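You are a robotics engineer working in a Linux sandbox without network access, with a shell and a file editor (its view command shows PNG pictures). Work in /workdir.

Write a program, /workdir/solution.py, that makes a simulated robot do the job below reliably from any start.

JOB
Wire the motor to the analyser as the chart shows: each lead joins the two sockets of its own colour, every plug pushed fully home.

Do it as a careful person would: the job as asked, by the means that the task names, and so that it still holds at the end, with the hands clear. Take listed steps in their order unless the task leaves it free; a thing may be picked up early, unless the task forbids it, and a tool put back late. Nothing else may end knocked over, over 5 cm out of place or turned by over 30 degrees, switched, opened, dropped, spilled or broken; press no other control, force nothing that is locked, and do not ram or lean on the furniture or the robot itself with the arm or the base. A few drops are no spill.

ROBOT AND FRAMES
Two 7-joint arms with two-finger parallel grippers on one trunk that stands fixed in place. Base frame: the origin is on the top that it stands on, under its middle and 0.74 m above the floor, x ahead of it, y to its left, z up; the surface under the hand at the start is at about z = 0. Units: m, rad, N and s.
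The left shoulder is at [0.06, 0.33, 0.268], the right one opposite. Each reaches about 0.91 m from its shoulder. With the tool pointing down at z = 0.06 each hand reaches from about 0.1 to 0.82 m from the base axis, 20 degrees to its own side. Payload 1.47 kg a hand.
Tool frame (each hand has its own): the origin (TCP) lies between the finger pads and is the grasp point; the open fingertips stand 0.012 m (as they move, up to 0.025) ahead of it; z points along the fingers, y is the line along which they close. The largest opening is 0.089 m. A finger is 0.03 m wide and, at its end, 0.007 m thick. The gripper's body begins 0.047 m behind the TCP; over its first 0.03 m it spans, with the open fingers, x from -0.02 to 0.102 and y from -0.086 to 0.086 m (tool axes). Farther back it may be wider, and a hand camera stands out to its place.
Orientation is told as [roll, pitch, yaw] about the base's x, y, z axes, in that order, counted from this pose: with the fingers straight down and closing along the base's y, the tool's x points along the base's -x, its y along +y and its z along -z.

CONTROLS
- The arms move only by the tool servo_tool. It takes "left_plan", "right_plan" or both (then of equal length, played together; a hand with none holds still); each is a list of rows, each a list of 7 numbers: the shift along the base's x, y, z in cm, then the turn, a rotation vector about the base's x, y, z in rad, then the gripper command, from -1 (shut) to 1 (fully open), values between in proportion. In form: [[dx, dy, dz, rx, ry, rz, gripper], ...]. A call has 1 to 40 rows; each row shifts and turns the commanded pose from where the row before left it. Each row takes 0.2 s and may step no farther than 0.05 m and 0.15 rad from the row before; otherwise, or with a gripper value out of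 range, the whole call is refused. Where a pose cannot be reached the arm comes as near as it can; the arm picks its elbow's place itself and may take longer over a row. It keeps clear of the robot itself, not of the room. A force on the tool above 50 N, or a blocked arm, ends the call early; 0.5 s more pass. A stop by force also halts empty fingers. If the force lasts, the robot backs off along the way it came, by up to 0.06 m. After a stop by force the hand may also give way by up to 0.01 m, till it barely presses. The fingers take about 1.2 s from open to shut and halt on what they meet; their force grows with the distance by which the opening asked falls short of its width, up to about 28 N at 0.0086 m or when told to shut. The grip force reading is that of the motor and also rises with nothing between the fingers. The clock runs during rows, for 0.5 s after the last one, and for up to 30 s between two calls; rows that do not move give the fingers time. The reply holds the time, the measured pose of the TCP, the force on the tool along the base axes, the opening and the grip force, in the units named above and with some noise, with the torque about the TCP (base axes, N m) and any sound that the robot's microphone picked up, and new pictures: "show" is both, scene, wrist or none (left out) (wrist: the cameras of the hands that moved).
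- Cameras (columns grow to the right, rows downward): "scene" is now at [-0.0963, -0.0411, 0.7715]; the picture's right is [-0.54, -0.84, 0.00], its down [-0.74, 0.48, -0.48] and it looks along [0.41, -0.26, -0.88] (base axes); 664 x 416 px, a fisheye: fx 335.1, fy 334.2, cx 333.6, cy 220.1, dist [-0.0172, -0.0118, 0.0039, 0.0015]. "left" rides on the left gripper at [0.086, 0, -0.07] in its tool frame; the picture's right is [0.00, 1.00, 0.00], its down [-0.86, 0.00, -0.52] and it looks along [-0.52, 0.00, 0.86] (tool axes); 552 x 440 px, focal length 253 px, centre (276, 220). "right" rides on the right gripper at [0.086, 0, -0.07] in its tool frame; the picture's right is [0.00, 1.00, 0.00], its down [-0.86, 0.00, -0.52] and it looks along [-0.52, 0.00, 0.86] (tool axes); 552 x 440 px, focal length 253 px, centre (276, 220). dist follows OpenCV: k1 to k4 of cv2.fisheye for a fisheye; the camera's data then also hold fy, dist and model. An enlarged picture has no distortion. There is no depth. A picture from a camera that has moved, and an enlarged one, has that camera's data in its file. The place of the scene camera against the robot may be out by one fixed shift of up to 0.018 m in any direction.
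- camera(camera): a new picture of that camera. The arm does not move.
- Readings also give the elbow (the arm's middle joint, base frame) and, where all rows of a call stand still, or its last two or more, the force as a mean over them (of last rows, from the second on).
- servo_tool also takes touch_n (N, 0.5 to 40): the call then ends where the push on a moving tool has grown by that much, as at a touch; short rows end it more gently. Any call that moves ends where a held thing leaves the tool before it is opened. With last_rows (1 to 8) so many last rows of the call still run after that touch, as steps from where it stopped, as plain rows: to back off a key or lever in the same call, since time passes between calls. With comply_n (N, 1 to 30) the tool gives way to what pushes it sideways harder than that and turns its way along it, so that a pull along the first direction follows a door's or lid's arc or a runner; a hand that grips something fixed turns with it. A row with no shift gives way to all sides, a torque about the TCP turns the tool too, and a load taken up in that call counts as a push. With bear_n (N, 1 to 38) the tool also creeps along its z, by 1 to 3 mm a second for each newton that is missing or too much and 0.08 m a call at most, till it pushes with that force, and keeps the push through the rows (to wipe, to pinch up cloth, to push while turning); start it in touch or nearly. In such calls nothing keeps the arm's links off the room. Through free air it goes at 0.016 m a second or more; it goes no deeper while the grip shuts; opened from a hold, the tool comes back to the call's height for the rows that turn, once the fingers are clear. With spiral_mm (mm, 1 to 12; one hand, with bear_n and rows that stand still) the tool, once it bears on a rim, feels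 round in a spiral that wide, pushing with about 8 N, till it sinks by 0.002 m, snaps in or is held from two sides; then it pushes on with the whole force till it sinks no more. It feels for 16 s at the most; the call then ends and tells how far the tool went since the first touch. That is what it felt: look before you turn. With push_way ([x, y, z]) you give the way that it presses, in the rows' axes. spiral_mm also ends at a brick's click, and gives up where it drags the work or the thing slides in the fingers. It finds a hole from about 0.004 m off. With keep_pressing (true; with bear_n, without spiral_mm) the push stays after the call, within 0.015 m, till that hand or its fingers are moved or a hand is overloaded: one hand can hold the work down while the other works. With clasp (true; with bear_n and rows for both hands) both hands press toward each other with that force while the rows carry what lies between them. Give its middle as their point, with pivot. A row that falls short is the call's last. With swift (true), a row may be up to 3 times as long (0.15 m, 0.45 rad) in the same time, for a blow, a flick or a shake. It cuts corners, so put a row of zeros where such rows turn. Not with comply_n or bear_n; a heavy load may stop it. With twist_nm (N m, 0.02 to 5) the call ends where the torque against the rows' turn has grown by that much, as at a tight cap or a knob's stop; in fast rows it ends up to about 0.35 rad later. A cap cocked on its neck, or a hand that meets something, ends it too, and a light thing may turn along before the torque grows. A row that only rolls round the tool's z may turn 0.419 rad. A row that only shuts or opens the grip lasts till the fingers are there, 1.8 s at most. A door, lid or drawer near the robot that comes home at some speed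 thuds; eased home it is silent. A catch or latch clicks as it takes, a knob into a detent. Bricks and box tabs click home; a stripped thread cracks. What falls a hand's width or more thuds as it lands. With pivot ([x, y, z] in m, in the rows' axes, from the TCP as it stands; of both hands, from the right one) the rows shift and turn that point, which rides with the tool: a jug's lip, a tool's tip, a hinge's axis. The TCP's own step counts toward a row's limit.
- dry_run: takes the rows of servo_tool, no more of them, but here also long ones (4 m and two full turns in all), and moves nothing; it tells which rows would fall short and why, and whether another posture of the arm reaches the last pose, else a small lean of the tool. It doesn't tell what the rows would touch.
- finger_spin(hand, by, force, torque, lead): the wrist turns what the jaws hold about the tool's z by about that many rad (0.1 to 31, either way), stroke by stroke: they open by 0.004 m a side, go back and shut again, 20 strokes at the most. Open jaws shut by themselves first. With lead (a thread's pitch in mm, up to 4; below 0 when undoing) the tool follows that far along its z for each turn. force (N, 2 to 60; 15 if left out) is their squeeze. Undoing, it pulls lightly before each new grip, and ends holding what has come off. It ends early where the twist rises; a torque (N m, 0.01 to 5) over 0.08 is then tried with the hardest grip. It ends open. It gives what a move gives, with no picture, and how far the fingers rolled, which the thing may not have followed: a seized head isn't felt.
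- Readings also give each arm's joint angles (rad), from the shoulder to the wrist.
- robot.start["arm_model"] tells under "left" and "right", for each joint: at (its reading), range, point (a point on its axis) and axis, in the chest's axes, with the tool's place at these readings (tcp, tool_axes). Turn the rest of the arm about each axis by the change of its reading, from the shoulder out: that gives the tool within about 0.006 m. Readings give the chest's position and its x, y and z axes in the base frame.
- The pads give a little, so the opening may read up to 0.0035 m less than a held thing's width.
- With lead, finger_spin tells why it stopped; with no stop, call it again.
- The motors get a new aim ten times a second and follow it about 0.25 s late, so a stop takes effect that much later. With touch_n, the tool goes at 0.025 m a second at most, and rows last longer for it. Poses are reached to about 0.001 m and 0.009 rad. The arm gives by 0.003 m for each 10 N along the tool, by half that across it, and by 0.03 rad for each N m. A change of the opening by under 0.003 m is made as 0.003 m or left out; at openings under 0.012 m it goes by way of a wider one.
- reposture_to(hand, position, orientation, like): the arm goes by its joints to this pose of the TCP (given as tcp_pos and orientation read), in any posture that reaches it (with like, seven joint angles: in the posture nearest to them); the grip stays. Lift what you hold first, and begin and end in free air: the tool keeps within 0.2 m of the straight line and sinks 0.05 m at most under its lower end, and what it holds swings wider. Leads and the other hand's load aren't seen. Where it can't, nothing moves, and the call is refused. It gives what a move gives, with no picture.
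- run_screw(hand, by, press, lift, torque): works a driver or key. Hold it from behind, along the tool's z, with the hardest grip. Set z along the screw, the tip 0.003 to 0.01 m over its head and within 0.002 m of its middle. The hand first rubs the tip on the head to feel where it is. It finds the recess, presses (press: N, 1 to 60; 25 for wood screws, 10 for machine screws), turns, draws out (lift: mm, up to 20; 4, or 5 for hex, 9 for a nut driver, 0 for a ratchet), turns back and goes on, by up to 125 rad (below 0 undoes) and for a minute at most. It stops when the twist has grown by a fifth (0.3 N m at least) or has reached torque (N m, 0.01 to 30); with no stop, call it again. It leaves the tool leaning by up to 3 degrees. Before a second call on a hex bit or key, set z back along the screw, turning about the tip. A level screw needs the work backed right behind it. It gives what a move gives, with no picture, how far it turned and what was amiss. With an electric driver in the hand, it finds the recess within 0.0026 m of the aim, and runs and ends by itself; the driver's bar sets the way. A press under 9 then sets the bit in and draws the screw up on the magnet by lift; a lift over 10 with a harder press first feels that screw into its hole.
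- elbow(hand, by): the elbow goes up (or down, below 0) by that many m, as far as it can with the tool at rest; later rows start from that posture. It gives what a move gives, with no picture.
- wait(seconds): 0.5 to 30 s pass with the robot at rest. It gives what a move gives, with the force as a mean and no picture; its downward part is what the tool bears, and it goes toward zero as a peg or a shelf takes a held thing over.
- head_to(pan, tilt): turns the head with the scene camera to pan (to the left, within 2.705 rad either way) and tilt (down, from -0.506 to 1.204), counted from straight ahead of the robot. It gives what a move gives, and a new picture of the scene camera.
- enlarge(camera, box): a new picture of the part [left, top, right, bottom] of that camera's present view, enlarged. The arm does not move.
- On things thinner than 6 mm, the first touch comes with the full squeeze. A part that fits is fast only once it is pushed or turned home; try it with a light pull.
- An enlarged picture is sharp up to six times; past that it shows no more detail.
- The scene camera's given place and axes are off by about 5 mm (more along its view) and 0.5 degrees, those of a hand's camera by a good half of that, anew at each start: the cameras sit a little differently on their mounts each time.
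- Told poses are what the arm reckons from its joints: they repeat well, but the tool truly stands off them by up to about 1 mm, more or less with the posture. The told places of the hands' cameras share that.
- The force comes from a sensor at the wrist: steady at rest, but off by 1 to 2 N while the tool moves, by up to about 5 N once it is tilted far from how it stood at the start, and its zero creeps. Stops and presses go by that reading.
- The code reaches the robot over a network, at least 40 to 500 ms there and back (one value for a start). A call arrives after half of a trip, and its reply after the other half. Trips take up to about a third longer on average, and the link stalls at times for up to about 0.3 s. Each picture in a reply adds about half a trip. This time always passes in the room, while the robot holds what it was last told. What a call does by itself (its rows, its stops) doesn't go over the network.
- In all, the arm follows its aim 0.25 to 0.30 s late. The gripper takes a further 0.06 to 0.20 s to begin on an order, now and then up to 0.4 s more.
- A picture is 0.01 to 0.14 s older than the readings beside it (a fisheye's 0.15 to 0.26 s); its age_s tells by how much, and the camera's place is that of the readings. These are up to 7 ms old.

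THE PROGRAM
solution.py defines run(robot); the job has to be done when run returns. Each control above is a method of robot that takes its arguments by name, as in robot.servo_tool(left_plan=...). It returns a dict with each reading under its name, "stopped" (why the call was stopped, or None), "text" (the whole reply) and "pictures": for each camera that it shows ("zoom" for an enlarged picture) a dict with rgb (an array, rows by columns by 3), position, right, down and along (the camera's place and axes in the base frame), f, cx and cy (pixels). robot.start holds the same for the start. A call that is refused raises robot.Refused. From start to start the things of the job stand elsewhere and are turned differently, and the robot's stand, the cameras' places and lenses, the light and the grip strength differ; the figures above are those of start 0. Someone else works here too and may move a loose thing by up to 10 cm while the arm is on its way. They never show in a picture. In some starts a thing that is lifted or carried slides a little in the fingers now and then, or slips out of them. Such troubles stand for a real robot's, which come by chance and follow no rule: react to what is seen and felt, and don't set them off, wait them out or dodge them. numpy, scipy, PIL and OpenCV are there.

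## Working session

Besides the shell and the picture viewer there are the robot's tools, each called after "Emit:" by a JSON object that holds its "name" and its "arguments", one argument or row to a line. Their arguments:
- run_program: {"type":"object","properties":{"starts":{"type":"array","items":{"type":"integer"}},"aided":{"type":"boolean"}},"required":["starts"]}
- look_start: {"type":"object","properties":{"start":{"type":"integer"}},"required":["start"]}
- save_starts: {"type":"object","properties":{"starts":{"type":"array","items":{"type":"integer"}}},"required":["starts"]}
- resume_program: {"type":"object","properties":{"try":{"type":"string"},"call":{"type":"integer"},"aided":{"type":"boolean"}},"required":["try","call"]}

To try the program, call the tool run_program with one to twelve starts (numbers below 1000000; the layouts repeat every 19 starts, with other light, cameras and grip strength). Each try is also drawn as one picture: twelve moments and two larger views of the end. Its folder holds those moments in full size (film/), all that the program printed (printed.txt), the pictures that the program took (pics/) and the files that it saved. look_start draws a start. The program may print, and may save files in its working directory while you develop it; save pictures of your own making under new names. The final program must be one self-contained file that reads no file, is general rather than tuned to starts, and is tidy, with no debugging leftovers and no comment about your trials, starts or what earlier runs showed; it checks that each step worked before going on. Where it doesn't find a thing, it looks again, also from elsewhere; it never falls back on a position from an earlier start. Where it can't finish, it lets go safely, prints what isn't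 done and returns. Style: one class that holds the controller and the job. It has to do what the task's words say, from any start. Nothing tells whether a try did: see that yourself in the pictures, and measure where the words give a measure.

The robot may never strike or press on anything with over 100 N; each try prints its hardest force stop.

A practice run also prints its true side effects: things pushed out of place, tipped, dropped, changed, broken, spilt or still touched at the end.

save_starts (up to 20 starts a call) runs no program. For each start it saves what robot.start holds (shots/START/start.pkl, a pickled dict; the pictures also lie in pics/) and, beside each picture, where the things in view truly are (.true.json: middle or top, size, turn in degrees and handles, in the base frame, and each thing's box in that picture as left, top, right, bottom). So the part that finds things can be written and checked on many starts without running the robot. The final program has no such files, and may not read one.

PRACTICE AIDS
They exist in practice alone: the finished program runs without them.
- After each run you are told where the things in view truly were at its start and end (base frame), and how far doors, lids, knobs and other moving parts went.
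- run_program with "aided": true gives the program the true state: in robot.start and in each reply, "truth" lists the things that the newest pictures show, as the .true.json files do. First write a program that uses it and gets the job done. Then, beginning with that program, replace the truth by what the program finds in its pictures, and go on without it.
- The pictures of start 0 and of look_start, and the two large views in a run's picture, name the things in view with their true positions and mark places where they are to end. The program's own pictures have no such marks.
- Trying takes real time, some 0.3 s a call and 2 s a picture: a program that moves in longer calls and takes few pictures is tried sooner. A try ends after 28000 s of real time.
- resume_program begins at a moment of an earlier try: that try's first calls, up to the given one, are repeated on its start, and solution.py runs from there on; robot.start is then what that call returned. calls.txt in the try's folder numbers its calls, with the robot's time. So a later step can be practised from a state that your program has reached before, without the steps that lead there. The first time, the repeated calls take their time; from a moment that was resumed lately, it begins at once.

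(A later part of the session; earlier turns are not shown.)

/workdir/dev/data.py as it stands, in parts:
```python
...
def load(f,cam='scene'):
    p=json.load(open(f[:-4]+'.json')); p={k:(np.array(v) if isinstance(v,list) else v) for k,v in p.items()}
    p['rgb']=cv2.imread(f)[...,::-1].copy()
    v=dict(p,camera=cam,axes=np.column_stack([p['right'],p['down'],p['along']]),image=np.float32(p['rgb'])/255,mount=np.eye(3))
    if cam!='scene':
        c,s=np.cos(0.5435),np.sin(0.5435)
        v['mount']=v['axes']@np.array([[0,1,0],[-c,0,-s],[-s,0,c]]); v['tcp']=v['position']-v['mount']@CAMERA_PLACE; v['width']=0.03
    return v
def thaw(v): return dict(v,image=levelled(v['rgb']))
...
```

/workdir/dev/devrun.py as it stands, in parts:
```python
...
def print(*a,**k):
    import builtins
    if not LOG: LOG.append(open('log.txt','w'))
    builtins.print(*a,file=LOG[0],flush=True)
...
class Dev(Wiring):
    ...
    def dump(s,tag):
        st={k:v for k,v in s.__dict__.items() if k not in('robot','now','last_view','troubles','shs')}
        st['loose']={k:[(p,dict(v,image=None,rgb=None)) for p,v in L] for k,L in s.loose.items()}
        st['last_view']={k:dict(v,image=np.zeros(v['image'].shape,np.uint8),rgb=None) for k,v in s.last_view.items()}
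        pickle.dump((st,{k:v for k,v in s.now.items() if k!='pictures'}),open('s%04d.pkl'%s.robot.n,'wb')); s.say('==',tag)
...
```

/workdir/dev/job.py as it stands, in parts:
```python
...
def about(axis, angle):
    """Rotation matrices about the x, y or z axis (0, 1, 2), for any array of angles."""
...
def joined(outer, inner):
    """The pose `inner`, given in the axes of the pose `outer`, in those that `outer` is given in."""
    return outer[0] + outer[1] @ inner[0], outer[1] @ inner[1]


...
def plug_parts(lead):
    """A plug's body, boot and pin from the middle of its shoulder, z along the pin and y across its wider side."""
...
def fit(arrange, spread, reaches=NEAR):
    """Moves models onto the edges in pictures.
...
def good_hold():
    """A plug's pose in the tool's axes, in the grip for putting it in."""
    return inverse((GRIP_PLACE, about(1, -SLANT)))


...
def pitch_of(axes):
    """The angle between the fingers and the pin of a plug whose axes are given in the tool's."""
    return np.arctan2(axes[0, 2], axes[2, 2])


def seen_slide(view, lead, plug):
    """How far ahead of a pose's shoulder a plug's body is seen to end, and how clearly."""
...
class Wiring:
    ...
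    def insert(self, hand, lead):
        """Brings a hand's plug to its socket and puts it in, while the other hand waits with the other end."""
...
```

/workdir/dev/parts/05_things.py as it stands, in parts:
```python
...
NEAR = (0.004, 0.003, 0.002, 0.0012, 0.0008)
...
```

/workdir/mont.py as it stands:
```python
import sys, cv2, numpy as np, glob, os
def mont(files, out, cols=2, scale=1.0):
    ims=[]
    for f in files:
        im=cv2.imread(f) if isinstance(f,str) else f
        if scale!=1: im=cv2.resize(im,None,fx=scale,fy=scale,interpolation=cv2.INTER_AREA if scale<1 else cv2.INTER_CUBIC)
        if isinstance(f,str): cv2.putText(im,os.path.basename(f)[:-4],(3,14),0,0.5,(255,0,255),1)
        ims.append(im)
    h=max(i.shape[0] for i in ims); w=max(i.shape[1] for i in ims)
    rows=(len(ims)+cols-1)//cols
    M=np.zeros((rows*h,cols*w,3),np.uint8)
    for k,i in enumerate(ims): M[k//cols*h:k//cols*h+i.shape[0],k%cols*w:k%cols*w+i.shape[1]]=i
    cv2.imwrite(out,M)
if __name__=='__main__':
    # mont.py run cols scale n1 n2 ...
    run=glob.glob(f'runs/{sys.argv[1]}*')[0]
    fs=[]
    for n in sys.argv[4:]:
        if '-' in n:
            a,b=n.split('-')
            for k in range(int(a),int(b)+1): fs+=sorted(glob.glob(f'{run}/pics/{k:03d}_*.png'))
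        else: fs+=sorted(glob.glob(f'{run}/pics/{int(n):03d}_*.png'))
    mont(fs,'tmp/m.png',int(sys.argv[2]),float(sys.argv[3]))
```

View /workdir/tmp/m.png

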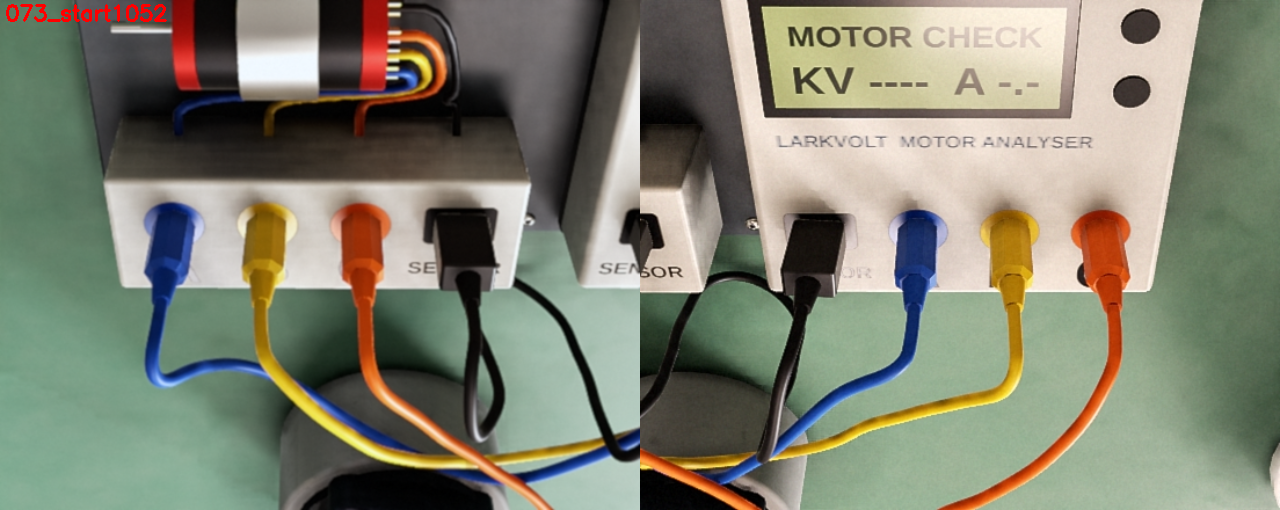

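```bash
cd /workdir; cat > tmp/ev.py <<'EOF'
import sys,re; sys.path.insert(0,'/workdir/dev')
from data import *
from multiprocessing import Pool
D=pickle.load(open('tmp/black.pkl','rb'))
def truep(x):
    c=[x['phi']+x['tilt'],x['phi']-x['tilt']]
    return min(c,key=lambda a:abs(a-35))
def look(held,view,first,parts_of,sig):
    tool=(view['tcp'],view['mount']); p,R=held
    def settled(slide,leeway):
        def h(x):
            axes=about(1,x[3])@R
            return p+R@(x[:3]+(0,0,slide-0.018))+0.018*axes[:,2],axes
        x,shares=fit(lambda x:[(view,parts,joined(tool,h(x))) for parts in parts_of],[0.0005,0.0015,leeway,sig],NEAR)
        return sum(shares),h(x)
    slide,clear=seen_slide(view,'black',joined(tool,held))
    return settled(slide,0.001) if clear>0.2 else settled(0,0.003)
(body,_),(boot,_),pin=plug_parts('black')
front=np.maximum(body,(-1,-1,-0.014)),'black'
full=body,'black'
VAR={
 'now':lambda first:([[front,pin],[front]],0.12),
 'later.03':lambda first:([[front,pin],[front]],0.12 if first else 0.03),
 'all.05':lambda first:([[front,pin],[front]],0.05),
 '.06/.02':lambda first:([[front,pin],[front]],0.06 if first else 0.02),
 'full':lambda first:([[full,pin],[full]],0.12),
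 'fullboot':lambda first:([[full,(boot,'black'),pin],[front]],0.12),
 'fullboot.03':lambda first:([[full,(boot,'black'),pin],[front]],0.12 if first else 0.03),
}
def run(s):
    out={}
    vs=[thaw(x['view']) for x in s]
    for name,f in VAR.items():
        held=good_hold(); r=[]
        for k,(x,v) in enumerate(zip(s,vs)):
            sh,held=look(held,v,k==0,*f(k==0))
            r.append((np.degrees(pitch_of(held[1]))-truep(x),*(held[0]-x['centre']),k))
        out[name]=r
    return out
if __name__=='__main__':
    with Pool(4) as P: res=P.map(run,D)
    pickle.dump(res,open('tmp/ev.pkl','wb'))
    for name in VAR:
        A=np.array([r for o in res for r in o[name]])
        for lab,m in (('first',A[:,4]==0),('later',A[:,4]>0)):
            e=A[m,0]; print('%-12s %s n%d med %.1f  p90 %.1f  max %.1f  >5: %d'%(name,lab,m.sum(),np.median(e),np.percentile(np.abs(e),90),np.abs(e).max(),(np.abs(e)>5).sum()))
EOF
nproc; time python3 tmp/ev.py
```

```text
2
now          first n123 med 2.2  p90 7.4  max 17.4  >5: 31
now          later n153 med 2.5  p90 7.4  max 20.6  >5: 27
later.03     first n123 med 2.2  p90 7.4  max 17.4  >5: 31
later.03     later n153 med 1.9  p90 3.6  max 13.3  >5: 7
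all.05       first n123 med 1.2  p90 5.5  max 18.1  >5: 15
all.05       later n153 med 1.3  p90 3.4  max 17.3  >5: 11
.06/.02      first n123 med 1.4  p90 5.9  max 17.9  >5: 18
.06/.02      later n153 med 0.9  p90 2.9  max 17.3  >5: 10
full         first n123 med 2.1  p90 7.8  max 21.2  >5: 31
full         later n153 med 2.8  p90 8.3  max 25.3  >5: 31
fullboot     first n123 med 2.2  p90 7.2  max 18.2  >5: 30
fullboot     later n153 med 2.5  p90 5.7  max 25.5  >5: 25
fullboot.03  first n123 med 2.2  p90 7.2  max 18.2  >5: 30
fullboot.03  later n153 med 1.8  p90 3.9  max 14.2  >5: 7
real	0m19.482s
user	0m37.267s
sys	0m0.405s
```

```bash
cd /workdir; cat dev/parts/58_lead.py; cat dev/parts/70_job.py
```

```text
    # ------------------------------------------------------------------ handling a lead

    def shut(self, hand, held, chances):
        """Shuts the fingers on a plug. The grip has so many chances of putting the plug in."""
        self.set_opening(hand, 0.0)
        self.grips[hand] = SimpleNamespace(held=held, width=self.width(hand), chances=chances, catches=0)
        if self.width(hand) < EMPTY:
            raise RuntimeError("the %s hand has shut on nothing" % hand)

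    def let_go(self, hand):
        self.grips[hand] = None
        self.set_opening(hand, max(self.width(hand) + 0.006, 0.019))

    def carry(self, hand, *poses):
        start = self.pose(hand)
        if self.glide(hand, *poses, pace=0.02, touch=10):
            self.glide(hand, steps([self.pose(hand), start], 0.03, 0.3)[0], touch=10)
            raise RuntimeError("the %s hand or its lead is caught" % hand)

    def together(self, goals):
        """Moves hands that hold one lead to their goals by turns, so that the cord stays slack."""
        ways = {hand: steps([self.pose(hand), goal], 0.05, 0.5) for hand, goal in goals.items()}

        def span_after(hand):
            return np.linalg.norm(ways[hand][0][0] - self.pose(OTHER[hand])[0])

        while any(ways.values()):
            hand = min((hand for hand in ways if ways[hand]),
                       key=lambda hand: (not self.is_free(hand, ways[hand][0]), abs(span_after(hand) - SPAN)))
            if span_after(hand) > SPAN + 0.11:
                raise RuntimeError("the hands cannot move on without straining the lead")
            self.carry(hand, ways[hand].pop(0))

    def pick_up(self, lead):
        """Takes one of a lead's loose plugs from above and lifts the lead clear."""
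        if all(len(self.tries_at(lead, plug)) > 1 for plug, _ in self.loose[lead]):
            self.search_for(lead)
        for _ in range(3):
            plan = best_of(islice(self.pick_plans(lead), 20))
            if plan is None:
                self.tried += [(lead, None, plug[0]) for plug, _ in self.loose[lead]]
                raise RuntimeError("no %s plug can be reached" % lead)
            hand = plan.hand
            self.park(OTHER[hand])
            self.set_opening(hand, plan.manner[2])
            self.tried.append((lead, plan.manner, plan.plug[0]))
            self.travel(hand, plan.start)
            view = self.zoom(hand, plan.plug[0], 0.2)
            plug = self.spot([view, plan.view], lead, plan.plug)
            if plug is None or np.linalg.norm(plug[0] - plan.plug[0]) < 0.015:
                break
            self.loose[lead] = [(plug, view)]
            self.tried.pop()
        tool = plug and self.top_grip(plug, plan.manner)
        if tool is None:
            raise RuntimeError("the %s plug is not free where it was seen" % lead)
        self.glide(hand, above(tool, CORD_HEIGHT), pace=0.02)
        self.glide(hand, tool, pace=0.005, touch=7)
        self.shut(hand, joined(inverse(self.pose(hand)), plug), 0)
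        self.carry(hand, above(tool, CORD_HEIGHT + 0.04))

    def tip_out(self, hand):
        """Turns the held plug's cord end downward for a moment, so that a loop that is hooked over it slides off."""
        start, place = self.pose(hand), TIPPING_PLACE * (1, SIDE[hand], 1)
        for swing in (0.4, 0.8, 1.6):
            level, tipped = ((place, self.holding_axes(hand, swing, lean)) for lean in (0, -1.15))
            if self.is_free(hand, level, tipped, level, start):
                self.carry(hand, level, tipped)
                self.now = self.robot.wait(seconds=3)
                self.carry(hand, level, start)
                return

    def present(self, holder, lead):
        """Hangs a held lead so that the other hand can take its free plug. Gives that plug and the holder's swing."""
        hand = OTHER[holder]
        turn, side = FIRST_SWINGS[self.setbacks[lead] % len(FIRST_SWINGS)]
        holding = self.holding_pose(holder, turn)
        if np.linalg.norm(self.pose(holder)[0] - holding[0]) > 0.01:
            self.park(hand)
            if self.pose(holder)[0][2] < LIFTED - 0.01:
                self.carry(holder, self.lifted(holder, self.pose(holder)))
            onward = lead if self.grips[holder].chances > 0 else None
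            self.get_ready(holder, onward, [holding, self.giving_pose(holder)])
        self.dangling = [box(*HANGING_BOX, CATCH_PLACE)]
        for last in (False, False, True):
            plug = self.hanging_plug(hand, lead, SIDE[hand] * side)
            if plug is None:
                self.park(hand)
                self.tip_out(holder)
                raise RuntimeError("the %s plug is not seen hanging at the catching place" % lead)
            swings, costs = facings(hand, lead, plug)
            turns = np.clip(turn + beyond(swings, CATCH_SWINGS), *self.turning_range(holder, turn))
            goal = turns[(costs + awkwardness(swings + turn - turns) + 0.2 * np.abs(turns - turn)).argmin()]
            if last or abs(goal - turn) < 0.25:
                return plug, turn
            self.park(hand)
            self.carry(holder, *self.turning(holder, turn, goal))
            turn = goal

    def between_fingers(self, hand, lead, plug):
        """The pose of a hanging plug as seen from close by, and the share of its outline that shows."""
        view, found = self.zoom(hand, plug[0] + 0.01 * UP, 0.1), []
        for roll in (0, 0.3, -0.3) if lead == "black" else (0,):
            start = plug[0], plug[1] @ about(2, roll)
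            x, (share,) = fit(lambda x: [(view, plug_parts(lead), nudged(start, x))],
                              [0.006, 0.006, 0.002, 0.1, 0.1, 0.08], ROUGH[2:])
            found.append((nudged(start, x), share - 0.15 * abs(roll)))
        return max(found, key=lambda find: find[1])

    def close_in(self, hand, lead, plug, tool):
        """Sets the open fingers round a hanging plug, and gives its pose in the tool's axes.

        If the hand has pushed the cord, it is laid flatter.
        """
        self.opening[hand] = 0.045
        middle = plug[0] - 0.016 * plug[1][:, 2]
        for flatter in (0, 0.2, 0.2):
            tool = pitched(tool, -flatter, middle)
            self.glide(hand, tool, pace=0.005)
            self.now = self.robot.wait(seconds=2)
            seen, share = self.between_fingers(hand, lead, plug)
            pushed = np.linalg.norm(np.cross(seen[0] - plug[0], plug[1][:, 2])) > 0.0045
            if share > 0.18 and not pushed:
                break
        if lead == "black" and share > 0.3 and np.linalg.norm(twist_between(tool, seen)) > 0.12:
            tool = swivelled(tool, twist_between(tool, seen), middle)
            self.glide(hand, tool, pace=0.005)
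        if not (pushed and share > 0.3):
            seen = plug
        self.opening[hand] = 0.03
        self.glide(hand, (tool[0] + seen[0] - plug[0], tool[1]), pace=0.003)
        return joined(inverse(self.pose(hand)), seen)

    def catch(self, holder, lead):
        """Takes the free plug of a held lead with the other hand, in the grip for putting it in."""
        hand = OTHER[holder]
        self.set_opening(hand, FULL_WIDTH)
        plug, turn = self.present(holder, lead)
        self.dangling = [box(*HANGING_BOX, plug[0])]
        swings, costs = facings(hand, lead, plug)
        swings = swings[np.argsort(costs + np.abs(swings - np.mean(CATCH_SWINGS)))]
        swings = [*swings[:5], np.clip(swings[0], 0.85, 1.7)]
        easy = catching_way((CATCH_PLACE, pin_down(SIDE[hand] * 1.3)))[1]
        before, tool, _ = self.get_ready(hand, lead, *([*catching_way(faced(plug, SIDE[hand] * swing), most), easy]
                                                       for swing in swings for most in (1, 0.5, 0.25, 0.1)))
        self.glide(hand, before, tool, pace=0.01)
        p, R = self.close_in(hand, lead, plug, tool)
        self.shut(hand, (p * (1, 0, 1), about(1, pitch_of(R))), 2)
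        self.carry(hand, easy)
        if abs(self.width(hand) - (0.017 if lead == "black" else 0.013)) > 0.0013:
            self.let_go(hand)
            self.set_opening(hand, FULL_WIDTH)
            self.shift(hand, (0, 0.1 * SIDE[hand], 0))
            raise RuntimeError("the fingers have not shut squarely on the hanging %s plug" % lead)
        self.carry(holder, *self.turning(holder, turn, 0, dip=0))
        if not -0.35 < pitch_of(R) - SLANT < 0.16:
            self.grips[hand].chances = self.grips[holder].chances = 0
            raise RuntimeError("the %s plug is caught askew" % lead)

    def hand_over(self, hand):
        """Leaves the lead to the other hand, lowering the plug that is let go to near where it will hang."""
        if not self.attempt(self.together, {hand: self.giving_pose(hand), OTHER[hand]: self.holding_pose(OTHER[hand])}):
            hand = min(HANDS, key=lambda hand: self.pose(hand)[0][2])
        hand = next((hand for hand in HANDS if self.width(hand) < 0.008), hand)
        self.let_go(hand)
        self.set_opening(hand, FULL_WIDTH)
        self.shift(hand, (0, 0.06 * SIDE[hand], 0))

    def put_down(self, lead):
        """Lays a held lead out on the table beside the rig."""
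        if all(self.grips.values()):
            self.hand_over("left")
        hand = "left" if self.grips["left"] else "right"
        self.park(OTHER[hand])
        origin, axes = self.rig
        ways = [[(origin + axes @ (x + back, y * SIDE[hand], z), self.holding_axes(hand, swing, 0))
                 for x, y, z in LAYING] for back in (0, 0.07) for swing in (1.2, 0.5, 1.9)]
        _, over, end = self.get_ready(hand, None, *ways) if len(self.open_sockets(lead)) > 1 else ways[0]
        self.carry(hand, over)
        self.glide(hand, end, pace=0.01, touch=6)
        self.let_go(hand)

    # ------------------------------------------------------------------ the job

    def take_stock(self):
        """Checks the rig's place and finds the loose plugs in an overview."""
        views = self.overview()
        rig, share = self.fit_rig(views, self.rig)
        if share < 0.3:
            rig, share = self.fit_rig(views, self.find_rig(self.see("scene")), ROUGH)
        if np.linalg.norm(rig[0] - self.rig[0]) > 0.003:
            self.rig = rig[0] * (1, 1, 0), about(2, heading(rig[1][:, 0]))
        for lead in LEADS:
            found = [(share, pose, view) for view in views if self.open_sockets(lead)
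                     for share, pose in self.loose_plugs([view], lead, np.array([0.25, 0, 0]), (0.32, 0.52))]
            self.loose[lead] = [f[1:] for f in distinct(sorted(found, key=lambda f: -f[0]), lambda f: f[1])[:2]]

    def next_lead(self):
        """The lead to go on with: the first in the list, or else the nearest that lies on top. Setbacks put it off."""
        waiting = [lead for lead in LEADS if self.undone(lead) and self.setbacks[lead] < MOST_SETBACKS]

        def rank(lead):
            apart = [np.linalg.norm(a[0] - b[0]) for a, _ in self.loose[lead] for b, _ in self.loose[waiting[0]]]
            return self.setbacks[lead] // 3 + 1.1 * self.is_covered(lead) + 0.05 * min(apart, default=0)

        return min(waiting, default=None, key=rank)

    def advance(self, lead):
        """Takes the step that the state of a lead calls for. One that cannot be caught is put down and taken anew."""
        holding = sorted((hand for hand in HANDS if self.grips[hand]), key=lambda hand: self.pose(hand)[0][2])
        unfit = [hand for hand in holding if self.grips[hand].chances <= 0]
        served = [hand for hand in HANDS if (lead, BLOCK[hand]) in self.plugged]
        if served and (unfit or not holding):
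            self.unplug(max(served, key=lambda hand: self.plugged[lead, BLOCK[hand]]), lead)
        elif not holding:
            self.pick_up(lead)
        elif len(holding) == 1 and not served:
            self.grips[holding[0]].catches += 1
            if self.grips[holding[0]].catches % 4:
                self.catch(holding[0], lead)
            else:
                self.put_down(lead)
        elif unfit:
            self.hand_over(unfit[-1])
        else:
            self.insert(holding[0], lead)

    def check_hands(self):
        """Notes plugs that have slipped in the fingers or out of them, and brings low hands back up."""
        self.dangling = []
        for hand, grip in self.grips.items():
            if grip and self.width(hand) < EMPTY:
                self.attempt(self.let_go, hand)
            elif grip and abs(self.width(hand) - grip.width) > 0.002:
                grip.chances = 0
            self.attempt(self.withdraw, hand)

    def wire(self, lead):
        """Goes on with a lead till it is in, is in neither hand, or has had too many setbacks."""
        while self.undone(lead) and self.setbacks[lead] < MOST_IN_HAND:
            self.setbacks[lead] += not self.attempt(self.advance, lead)
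            self.check_hands()
            if not any(self.grips.values()):
                return
        if any(self.grips.values()) and not self.attempt(self.put_down, lead):
            for hand in HANDS:
                self.attempt(self.let_go, hand)
        self.check_hands()

    def attempt(self, step, *arguments):
        """Runs a step and tells whether it worked."""
        try:
            step(*arguments)
        except self.troubles as trouble:
            print("setback:", trouble)
            return False
        return True

    def stand_clear(self):
        """Parks the hands, and turns the camera post's bracket away from cords that can reach it."""
        for hand in HANDS:
            self.attempt(self.park, hand)
        if self.is_cramped():
            self.robot.head_to(pan=1.3, tilt=1.2)

    def run(self):
        if any(self.attempt(self.survey) for _ in range(3)):
            while any(self.attempt(self.take_stock) for _ in range(3)) and self.next_lead():
                self.wire(self.next_lead())
                for hand in HANDS:
                    if any(block == BLOCK[hand] for _, block in self.plugged):
                        self.attempt(self.inspect, hand)
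        self.attempt(self.stand_clear)
        for lead in LEADS:
            for socket in self.undone(lead):
                print("not done: the %s plug in the %s" % socket)


def run(robot):
    Wiring(robot).run()
```

```bash
cd /workdir; cat > tmp/ev2.py <<'EOF'
import sys; sys.path.insert(0,'/workdir/tmp')
from ev import *
res=pickle.load(open('tmp/ev.pkl','rb'))
for s,o in zip(D,res):
    tp=[truep(x) for x in s]
    bad=max(abs(r[0]) for n in ('later.03','.06/.02') for r in o[n])>5
    if np.ptp(tp)>3 or bad or abs(tp[0]-35)>4:
        print(s[0]['run'],s[0]['n'],s[0]['view']['camera'],'true',' '.join('%.0f(%.0f±%.0f)'%(t,x['phi'],x['tilt']) for t,x in zip(tp,s)),'| logged',' '.join('%.0f'%x['b'] for x in s),'|',' | '.join(' '.join('%.0f'%(r[0]+t) for r,t in zip(o[n],tp)) for n in ('now','later.03','.06/.02')))
EOF
python3 tmp/ev2.py
```

```text
060_start101 111 right true 32(35±3) 39(40±1) | logged 40 41 | 40 41 | 40 40 | 38 38
060_start102 165 right true 32(35±3) 39(40±1) 39(40±1) | logged 40 40 43 | 40 40 43 | 40 40 41 | 36 36 36
060_start105 420 right true 41(35±6) 41(44±3) | logged 44 43 | 43 43 | 43 43 | 36 36
060_start106 523 left true 34(35±1) 36(39±3) | logged 39 39 | 40 39 | 40 39 | 39 39
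060_start109 113 right true 41(35±6) 41(33±8) 41(33±8) 41(32±9) 37(39±2) 41(43±2) | logged 33 33 32 39 43 39 | 34 34 32 40 43 39 | 34 33 33 33 33 33 | 34 34 34 34 34 34
060_start110 516 right true 31(35±4) 39(41±2) | logged 42 44 | 41 44 | 41 42 | 37 37
060_start110 568 left true 32(35±3) 38(42±4) | logged 42 40 | 42 41 | 42 41 | 40 40
060_start111 111 right true 32(35±3) 38(42±4) | logged 42 45 | 42 45 | 42 42 | 38 38
060_start117 111 right true 40(35±5) 39(39±0) | logged 39 42 | 39 41 | 39 40 | 34 34
060_start95 472 left true 44(35±9) 44(45±1) | logged 45 45 | 46 45 | 46 45 | 36 36
064_start121 165 right true 34(35±1) 36(39±3) | logged 40 39 | 40 39 | 40 39 | 39 39
064_start123 179 left true 34(35±1) 37(40±3) | logged 40 40 | 40 40 | 40 40 | 39 39
064_start128 159 right true 33(35±2) 37(39±2) | logged 39 39 | 38 38 | 38 38 | 38 38
064_start128 207 left true 30(35±5) 40(40±0) | logged 40 42 | 40 42 | 40 41 | 38 38
064_start140 112 left true 37(35±2) 33(36±3) | logged 36 34 | 36 34 | 36 35 | 36 35
064_start144 423 left true 30(35±5) 40(43±3) | logged 43 45 | 43 44 | 43 42 | 34 34
064_start163 416 right true 34(35±1) 36(40±4) | logged 40 44 | 39 44 | 39 40 | 39 39
066_start177 270 left true 39(34±5) 39(39±0) | logged 39 42 | 39 42 | 39 40 | 37 36
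066_start181 331 left true 30(35±5) 40(42±2) | logged 42 43 | 42 43 | 42 42 | 40 40
066_start183 124 right true 33(35±2) 37(39±2) | logged 39 40 | 39 40 | 39 39 | 38 38
066_start184 396 right true 37(35±2) 36(31±5) | logged 31 39 | 31 38 | 31 31 | 34 34
066_start187 204 right true 33(35±2) 37(40±3) | logged 40 41 | 40 41 | 40 40 | 39 39
069_start1007 384 right true 33(36±3) 36(34±2) | logged 34 35 | 34 35 | 34 34 | 34 34
069_start1007 437 left true 30(35±5) 40(41±1) | logged 41 43 | 41 44 | 41 42 | 39 39
069_start1029 311 left true 37(35±2) 37(42±5) | logged 42 41 | 42 40 | 42 41 | 39 39
069_start200 350 left true 30(35±5) 40(43±3) | logged 43 43 | 43 44 | 43 44 | 40 40
069_start200 404 right true 40(35±5) 40(42±2) | logged 41 42 | 41 41 | 41 41 | 39 40
069_start205 369 left true 41(34±7) 37(39±2) | logged 40 44 | 40 44 | 40 40 | 36 36
072_start211 214 left true 33(35±2) 36(38±2) | logged 38 38 | 39 38 | 39 38 | 38 38
072_start212 192 left true 33(35±2) 37(40±3) | logged 40 41 | 40 41 | 40 41 | 37 37
072_start213 112 right true 32(35±3) 38(39±1) | logged 38 42 | 38 42 | 38 39 | 36 36
072_start215 111 right true 33(35±2) 36(38±2) | logged 38 38 | 38 39 | 38 38 | 38 38
072_start216 114 left true 34(35±1) 36(40±4) | logged 40 38 | 40 38 | 40 39 | 38 38
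072_start223 111 right true 32(35±3) 38(40±2) | logged 40 38 | 39 38 | 39 39 | 39 38
072_start223 176 left true 31(35±4) 39(42±3) | logged 42 48 | 42 48 | 42 42 | 37 37
072_start224 380 right true 16(15±1) 17(17±0) | logged 17 18 | 28 19 | 28 27 | 34 34
072_start224 444 left true 40(34±6) 41(41±0) | logged 41 42 | 41 42 | 41 41 | 35 35
072_start225 111 right true 34(35±1) 36(39±3) 36(36±0) | logged 40 37 38 | 40 37 38 | 40 40 39 | 37 37 37
072_start228 491 right true 34(35±1) 36(39±3) | logged 39 39 | 39 39 | 39 39 | 37 38
074_start1044 214 left true 20(35±15) 24(37±13) 38(44±6) | logged 37 44 50 | 37 45 50 | 37 37 38 | 36 36 36
```

```bash
cd /workdir; cat > tmp/ev.py <<'EOF'
import sys,re; sys.path.insert(0,'/workdir/dev')
from data import *
from multiprocessing import Pool
D=pickle.load(open('tmp/black.pkl','rb'))
def truths(s):
    C=np.array([[x['phi']+x['tilt'],x['phi']-x['tilt']] for x in s])
    g=np.arange(10,60,0.25)
    cost=(np.abs(C[None]-g[:,None,None]).min(2)**2).sum(1)+0.003*(g-np.median([x['b'] for x in s]))**2
    b=g[cost.argmin()]
    return [c[np.abs(c-b).argmin()] for c in C]
def look(held,view,first,parts_of,sig):
    tool=(view['tcp'],view['mount']); p,R=held
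    def settled(slide,leeway):
        def h(x):
            axes=about(1,x[3])@R
            return p+R@(x[:3]+(0,0,slide-0.018))+0.018*axes[:,2],axes
        x,shares=fit(lambda x:[(view,parts,joined(tool,h(x))) for parts in parts_of],[0.0005,0.0015,leeway,sig],NEAR)
        return sum(shares),h(x)
    slide,clear=seen_slide(view,'black',joined(tool,held))
    return settled(slide,0.001) if clear>0.2 else settled(0,0.003)
(body,_),(boot,_),pin=plug_parts('black')
front=np.maximum(body,(-1,-1,-0.014)),'black'
full=body,'black'
VAR={
 'now':lambda first:([[front,pin],[front]],0.12),
 'later.02':lambda first:([[front,pin],[front]],0.12 if first else 0.02),
 'later.03':lambda first:([[front,pin],[front]],0.12 if first else 0.03),
 'later.05':lambda first:([[front,pin],[front]],0.12 if first else 0.05),
 'nopin':lambda first:([[front,pin],[front]] if first else [[front],[front]],0.12 if first else 0.05),
 'fullboot':lambda first:([[full,(boot,'black'),pin],[front]],0.12),
 'fullboot.04':lambda first:([[full,(boot,'black'),pin],[front]],0.12 if first else 0.04),
}
def run(s):
    out={}
    vs=[thaw(x['view']) for x in s]; T=truths(s)
    for name,f in VAR.items():
        held=good_hold(); r=[]
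        if s[0]['phi']<25: held=(held[0],about(1,np.radians(s[0]['phi'])))
        for k,(x,v) in enumerate(zip(s,vs)):
            sh,held=look(held,v,k==0,*f(k==0))
            mid=held[0]-0.0125*held[1][:,2]
            r.append((np.degrees(pitch_of(held[1]))-T[k],*((mid-x['centre'])@held[1]*1000),k))
        out[name]=r
    return out
if __name__=='__main__':
    with Pool(2) as P: res=P.map(run,D)
    pickle.dump(res,open('tmp/ev.pkl','wb'))
    for name in VAR:
        A=np.array([r for o in res for r in o[name]])
        for lab,m in (('first',A[:,4]==0),('later',A[:,4]>0)):
            e=A[m,0]; print('%-12s %s n%d med %.1f  p90 %.1f  max %.1f  >5: %d'%(name,lab,m.sum(),np.median(e),np.percentile(np.abs(e),90),np.abs(e).max(),(np.abs(e)>5).sum()),' centre med',np.median(A[m,1:4],0).round(1),'sd',A[m,1:4].std(0).round(2))
    for s,o in zip(D,res):
        T=truths(s)
        if len(s)>2 or max(abs(r[0]) for n in ('now','later.03') for r in o[n])>5:
            print(s[0]['run'],s[0]['n'],s[0]['view']['camera'],'true',' '.join('%.0f'%t for t in T),'| logged',' '.join('%.0f'%x['b'] for x in s),'|',' | '.join(' '.join('%.0f'%(r[0]+t) for r,t in zip(o[n],T)) for n in ('later.03','nopin','fullboot')))
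EOF
time python3 tmp/ev.py
```

```text
now          first n123 med 1.6  p90 3.5  max 12.6  >5: 4  centre med [-0.9  0.9 -0.1] sd [1.37 1.11 0.78]
now          later n153 med 2.5  p90 6.9  max 13.7  >5: 24  centre med [-0.9  1.2  0.3] sd [1.3  1.08 0.66]
later.02     first n123 med 1.6  p90 3.5  max 12.6  >5: 4  centre med [-0.9  0.9 -0.1] sd [1.37 1.11 0.78]
later.02     later n153 med 1.8  p90 3.6  max 12.7  >5: 8  centre med [-1.   1.1  0.4] sd [1.26 1.08 0.65]
later.03     first n123 med 1.6  p90 3.5  max 12.6  >5: 4  centre med [-0.9  0.9 -0.1] sd [1.37 1.11 0.78]
later.03     later n153 med 1.9  p90 3.6  max 12.7  >5: 8  centre med [-1.   1.1  0.4] sd [1.27 1.08 0.65]
later.05     first n123 med 1.6  p90 3.5  max 12.6  >5: 4  centre med [-0.9  0.9 -0.1] sd [1.37 1.11 0.78]
later.05     later n153 med 1.9  p90 4.1  max 12.6  >5: 11  centre med [-0.9  1.1  0.4] sd [1.28 1.08 0.65]
nopin        first n123 med 1.6  p90 3.5  max 12.6  >5: 4  centre med [-0.9  0.9 -0.1] sd [1.37 1.11 0.78]
nopin        later n153 med 0.9  p90 4.0  max 12.5  >5: 9  centre med [-1.   1.2  0.3] sd [1.25 1.08 0.65]
fullboot     first n123 med 1.5  p90 3.7  max 11.8  >5: 3  centre med [-0.9  1.  -0.1] sd [1.34 1.12 0.77]
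fullboot     later n153 med 2.5  p90 5.3  max 13.2  >5: 21  centre med [-0.9  1.1  0.4] sd [1.22 1.07 0.62]
fullboot.04  first n123 med 1.5  p90 3.7  max 11.8  >5: 3  centre med [-0.9  1.  -0.1] sd [1.34 1.12 0.77]
fullboot.04  later n153 med 1.9  p90 4.1  max 11.7  >5: 8  centre med [-1.   1.1  0.4] sd [1.28 1.07 0.63]
060_start102 165 right true 38 39 39 | logged 40 40 43 | 40 40 41 | 40 40 40 | 37 40 43
060_start109 113 right true 41 41 41 41 41 41 | logged 33 33 32 39 43 39 | 34 33 33 33 33 33 | 34 33 33 32 31 31 | 35 40 42 44 44 41
060_start111 111 right true 38 38 | logged 42 45 | 42 42 | 42 42 | 42 42
060_start89 352 left true 37 37 | logged 41 44 | 41 40 | 41 41 | 41 39
064_start116 130 right true 36 35 36 | logged 36 41 37 | 36 36 37 | 36 36 35 | 36 41 37
064_start160 134 right true 36 36 | logged 37 42 | 37 38 | 37 36 | 37 42
064_start163 318 left true 34 36 35 35 | logged 39 42 37 36 | 39 39 38 37 | 39 38 38 38 | 39 41 38 36
064_start163 416 right true 36 36 | logged 40 44 | 39 40 | 39 39 | 40 44
066_start180 168 left true 37 37 37 37 | logged 40 48 50 43 | 40 40 40 40 | 40 39 39 38 | 40 46 49 45
066_start184 396 right true 37 36 | logged 31 39 | 31 31 | 31 31 | 31 38
066_start187 116 left true 35 35 35 | logged 35 43 38 | 35 34 34 | 35 34 33 | 35 44 38
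069_start1019 123 left true 35 36 | logged 38 37 | 38 38 | 38 38 | 38 37
069_start1019 1356 left true 35 35 35 35 35 35 35 34 34 34 | logged 36 48 47 44 47 42 37 47 46 39 | 36 36 36 37 37 37 36 36 36 36 | 36 36 36 36 35 34 33 33 33 32 | 36 36 36 38 40 38 37 39 36 35
069_start1029 113 right true 35 35 35 35 35 35 35 35 35 | logged 34 30 37 38 37 39 39 40 40 | 34 33 33 33 33 33 32 32 32 | 34 33 32 32 31 31 30 30 30 | 33 33 37 38 37 39 40 40 40
069_start1029 311 left true 37 37 | logged 42 41 | 42 41 | 42 42 | 41 42
069_start209 374 left true 36 36 | logged 38 41 | 38 39 | 38 38 | 38 41
072_start212 113 right true 36 36 | logged 39 42 | 39 39 | 39 38 | 39 41
072_start223 176 left true 39 39 | logged 42 48 | 42 42 | 42 42 | 36 44
072_start225 111 right true 36 36 36 | logged 40 37 38 | 40 40 39 | 40 39 38 | 39 37 39
072_start225 200 left true 38 38 | logged 40 45 | 40 40 | 40 39 | 40 45
074_start1044 113 right true 36 35 35 35 | logged 38 48 44 38 | 38 38 38 37 | 38 38 37 37 | 39 48 43 38
074_start1044 214 left true 50 50 50 | logged 37 44 50 | 37 37 38 | 37 38 38 | 38 50 51
real	0m19.936s
user	0m37.622s
sys	0m0.491s
```

```bash
cd /workdir; cat > tmp/ev3.py <<'EOF'
import sys; sys.path.insert(0,'/workdir/tmp')
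from ev import *
B=(boot,'black')
F=[[front,pin],[front]]; FB=[[full,B,pin],[front]]; N=[[front],[front]]; NB=[[full,B],[front]]; FrB=[[front,B],[front]]
VAR={
 'F/N.12':lambda k:[(F,.12)] if k==0 else [(N,.12)],
 'F/NB.12':lambda k:[(F,.12)] if k==0 else [(NB,.12)],
 'F/NB.06':lambda k:[(F,.12)] if k==0 else [(NB,.06)],
 'FBx3/FB.03':lambda k:[(FB,.12)]*3 if k==0 else [(FB,.03)],
 'Fx3/F.03':lambda k:[(F,.12)]*3 if k==0 else [(F,.03)],
 'Fx2/F.03':lambda k:[(F,.12)]*2 if k==0 else [(F,.03)],
 'F.25/F.03':lambda k:[(F,.25)] if k==0 else [(F,.03)],
 'FB.25/F.03':lambda k:[(FB,.25)] if k==0 else [(FB,.03)],
}
def run(s):
    out={}
    vs=[thaw(x['view']) for x in s]; T=truths(s)
    for name,f in VAR.items():
        held=good_hold(); r=[]
        if s[0]['phi']<25: held=(held[0],about(1,np.radians(s[0]['phi'])))
        for k,(x,v) in enumerate(zip(s,vs)):
            for a in f(k): sh,held=look(held,v,k==0,*a)
            mid=held[0]-0.0125*held[1][:,2]
            r.append((np.degrees(pitch_of(held[1]))-T[k],*((mid-x['centre'])@held[1]*1000),k))
        out[name]=r
    return out
if __name__=='__main__':
    with Pool(2) as P: res=P.map(run,D)
    for name in VAR:
        A=np.array([r for o in res for r in o[name]])
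        for lab,m in (('first',A[:,4]==0),('later',A[:,4]>0)):
            e=A[m,0]; print('%-12s %s n%d med %.1f  p90 %.1f  max %.1f  >5: %d'%(name,lab,m.sum(),np.median(e),np.percentile(np.abs(e),90),np.abs(e).max(),(np.abs(e)>5).sum()))
    for s,o in zip(D,res):
        T=truths(s)
        if len(s)>3 or '1044' in s[0]['run']:
            print(s[0]['run'],s[0]['n'],'true',' '.join('%.0f'%t for t in T))
            for n in VAR: print('     %-12s'%n,' '.join('%.0f'%(r[0]+t) for r,t in zip(o[n],T)))
EOF
time python3 tmp/ev3.py; grep -n "look\|setback\|peck" runs/074_start1044/log.txt | head -60
```

```text
F/N.12       first n123 med 1.6  p90 3.5  max 12.6  >5: 4
F/N.12       later n153 med -1.0  p90 7.5  max 13.9  >5: 24
F/NB.12      first n123 med 1.6  p90 3.5  max 12.6  >5: 4
F/NB.12      later n153 med -0.8  p90 7.4  max 14.1  >5: 28
F/NB.06      first n123 med 1.6  p90 3.5  max 12.6  >5: 4
F/NB.06      later n153 med 0.4  p90 4.5  max 11.7  >5: 10
FBx3/FB.03   first n123 med 2.1  p90 4.2  max 10.7  >5: 5
FBx3/FB.03   later n153 med 2.2  p90 4.4  max 11.4  >5: 10
Fx3/F.03     first n123 med 2.0  p90 4.2  max 11.3  >5: 7
Fx3/F.03     later n153 med 2.1  p90 6.0  max 11.1  >5: 19
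Fx2/F.03     first n123 med 1.9  p90 4.0  max 10.3  >5: 5
Fx2/F.03     later n153 med 2.0  p90 4.2  max 10.5  >5: 9
F.25/F.03    first n123 med 1.8  p90 3.9  max 10.5  >5: 6
F.25/F.03    later n153 med 2.0  p90 4.3  max 10.3  >5: 13
FB.25/F.03   first n123 med 1.8  p90 4.3  max 21.8  >5: 7
FB.25/F.03   later n153 med 2.0  p90 4.6  max 21.7  >5: 13
060_start109 113 true 41 41 41 41 41 41
     F/N.12       34 31 30 28 27 28
     F/NB.12      34 33 31 29 28 30
     F/NB.06      34 33 32 32 31 31
     FBx3/FB.03   41 41 41 42 42 42
     Fx3/F.03     32 32 32 32 32 32
     Fx2/F.03     33 33 32 32 32 32
     F.25/F.03    41 41 41 42 43 42
     FB.25/F.03   42 42 42 43 43 43
064_start163 318 true 34 36 35 35
     F/N.12       39 37 36 35
     F/NB.12      39 41 37 36
     F/NB.06      39 40 38 40
     FBx3/FB.03   39 40 39 39
     Fx3/F.03     39 39 38 37
     Fx2/F.03     39 39 38 37
     F.25/F.03    39 39 38 37
     FB.25/F.03   39 40 39 38
066_start180 168 true 37 37 37 37
     F/N.12       40 37 37 35
     F/NB.12      40 36 35 32
     F/NB.06      40 39 41 40
     FBx3/FB.03   40 40 41 41
     Fx3/F.03     40 40 40 40
     Fx2/F.03     40 40 40 40
     F.25/F.03    40 40 40 40
     FB.25/F.03   40 40 41 41
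069_start1019 1356 true 35 35 35 35 35 35 35 34 34 34
     F/N.12       36 35 34 35 30 31 27 26 29 28
     F/NB.12      36 33 32 33 31 32 30 30 33 33
     F/NB.06      36 35 34 34 33 33 32 31 32 32
     FBx3/FB.03   36 36 36 37 37 37 37 36 36 36
     Fx3/F.03     37 37 37 37 37 37 37 36 36 36
     Fx2/F.03     37 37 37 37 37 37 37 36 36 36
     F.25/F.03    36 36 36 37 37 37 37 36 36 36
     FB.25/F.03   36 36 36 36 36 36 36 36 36 36
069_start1029 113 true 35 35 35 35 35 35 35 35 35
     F/N.12       34 31 29 29 25 25 23 24 23
     F/NB.12      34 29 29 29 28 29 28 30 30
     F/NB.06      34 32 32 32 31 31 30 30 30
     FBx3/FB.03   29 29 29 29 29 29 29 29 29
     Fx3/F.03     29 29 29 29 29 29 28 28 28
     Fx2/F.03     32 32 32 31 31 31 31 31 30
     F.25/F.03    29 29 29 28 28 28 28 28 28
     FB.25/F.03   27 27 27 27 27 27 27 27 27
074_start1044 113 true 36 35 35 35
     F/N.12       38 38 33 33
     F/NB.12      38 39 35 35
     F/NB.06      38 38 38 38
     FBx3/FB.03   39 39 38 38
     Fx3/F.03     39 38 38 38
     Fx2/F.03     39 38 38 38
     F.25/F.03    39 38 38 38
     FB.25/F.03   39 39 38 38
074_start1044 214 true 50 50 50
     F/N.12       37 38 38
     F/NB.12      37 36 39
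     F/NB.06      37 38 39
     FBx3/FB.03   45 46 46
     Fx3/F.03     41 41 41
     Fx2/F.03     40 40 39
     F.25/F.03    40 40 40
     FB.25/F.03   28 28 28
19:#113 t240 look [-11.3 0.8 29.4] b37.9  err [-0.6 -0.  -0.8] true yaw-7 tilt89 z16.8 way [30.4 -1.4] blind [-0.8  1.2] [0.39 0.48 0.88 0.92 0.76]
20:#120 t253 peck [ 0.5 -0.9 -2.2]
21:#121 t253 look [-13.3 0.8 27.6] b48.4  err [ 0.2  0.  -1. ] true yaw-7 tilt87 z-0.2 way [3.9 0.7] blind [4.8 1.9] [0.3  0.33 0.84 0.96 0.66]
22:#129 t267 peck [ 0.2  0.  -0.7]
23:#134 t276 peck [ 0.7  0.  -2.7]
24:#135 t276 look [-12.7 1.2 28.1] b43.8  err [-0.7 -1.2 -0.1] true yaw-7 tilt77 z-0.5 way [9.6 0.2] blind [13.3  1.5] [0.32 0.45 0.83 0.69 0.23]
25:#144 t290 peck [-0.2  0.3  0.4]
26:#154 t305 peck [ 0.2  0.6 -1.9]
27:#155 t305 look [-11.6 1.0 29.5] b38.3  err [-0.6 -0.1  0.1] true yaw-7 tilt82 z-0.3 way [13.6 -1.1] blind [14.6  0.4] [0.27 0.34 0.88 0.8  0.59]
28:#167 t323 peck [ 1.2 -0.2 -2.8]
35:#214 t418 look [-11.3 2.5 32.0] b37.1  err [-2.  -1.6  1.1] true yaw-7 tilt75 z13.6 way [21.3 -0.2] blind [-1.4  2.6] [0.34 0.55 0.8  0.89 0.73]
36:#221 t431 peck [-0.6  0.3 -1.4]
37:#222 t431 look [-12.9 2.8 30.8] b43.9  err [-1.2 -2.   1.5] true yaw-8 tilt77 z1.2 way [ 8.7 -0.2] blind [9.1 3.7] [0.31 0.52 0.79 0.75 0.67]
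38:#231 t445 peck [0.2 0.4 0.1]
39:#237 t456 peck [ 0.2  0.1 -1.5]
40:#238 t456 look [-14.4 2.5 29.9] b50.0  err [-1.1 -1.9  0.4] true yaw-8 tilt84 z1.0 way [ 8.5 -0.2] blind [8.2 3.6] [0.37 0.47 0.81 0.87 0.55]
41:#246 t469 peck [-1.4  0.1 -3.2]
real	0m28.608s
user	0m54.112s
sys	0m0.572s
```

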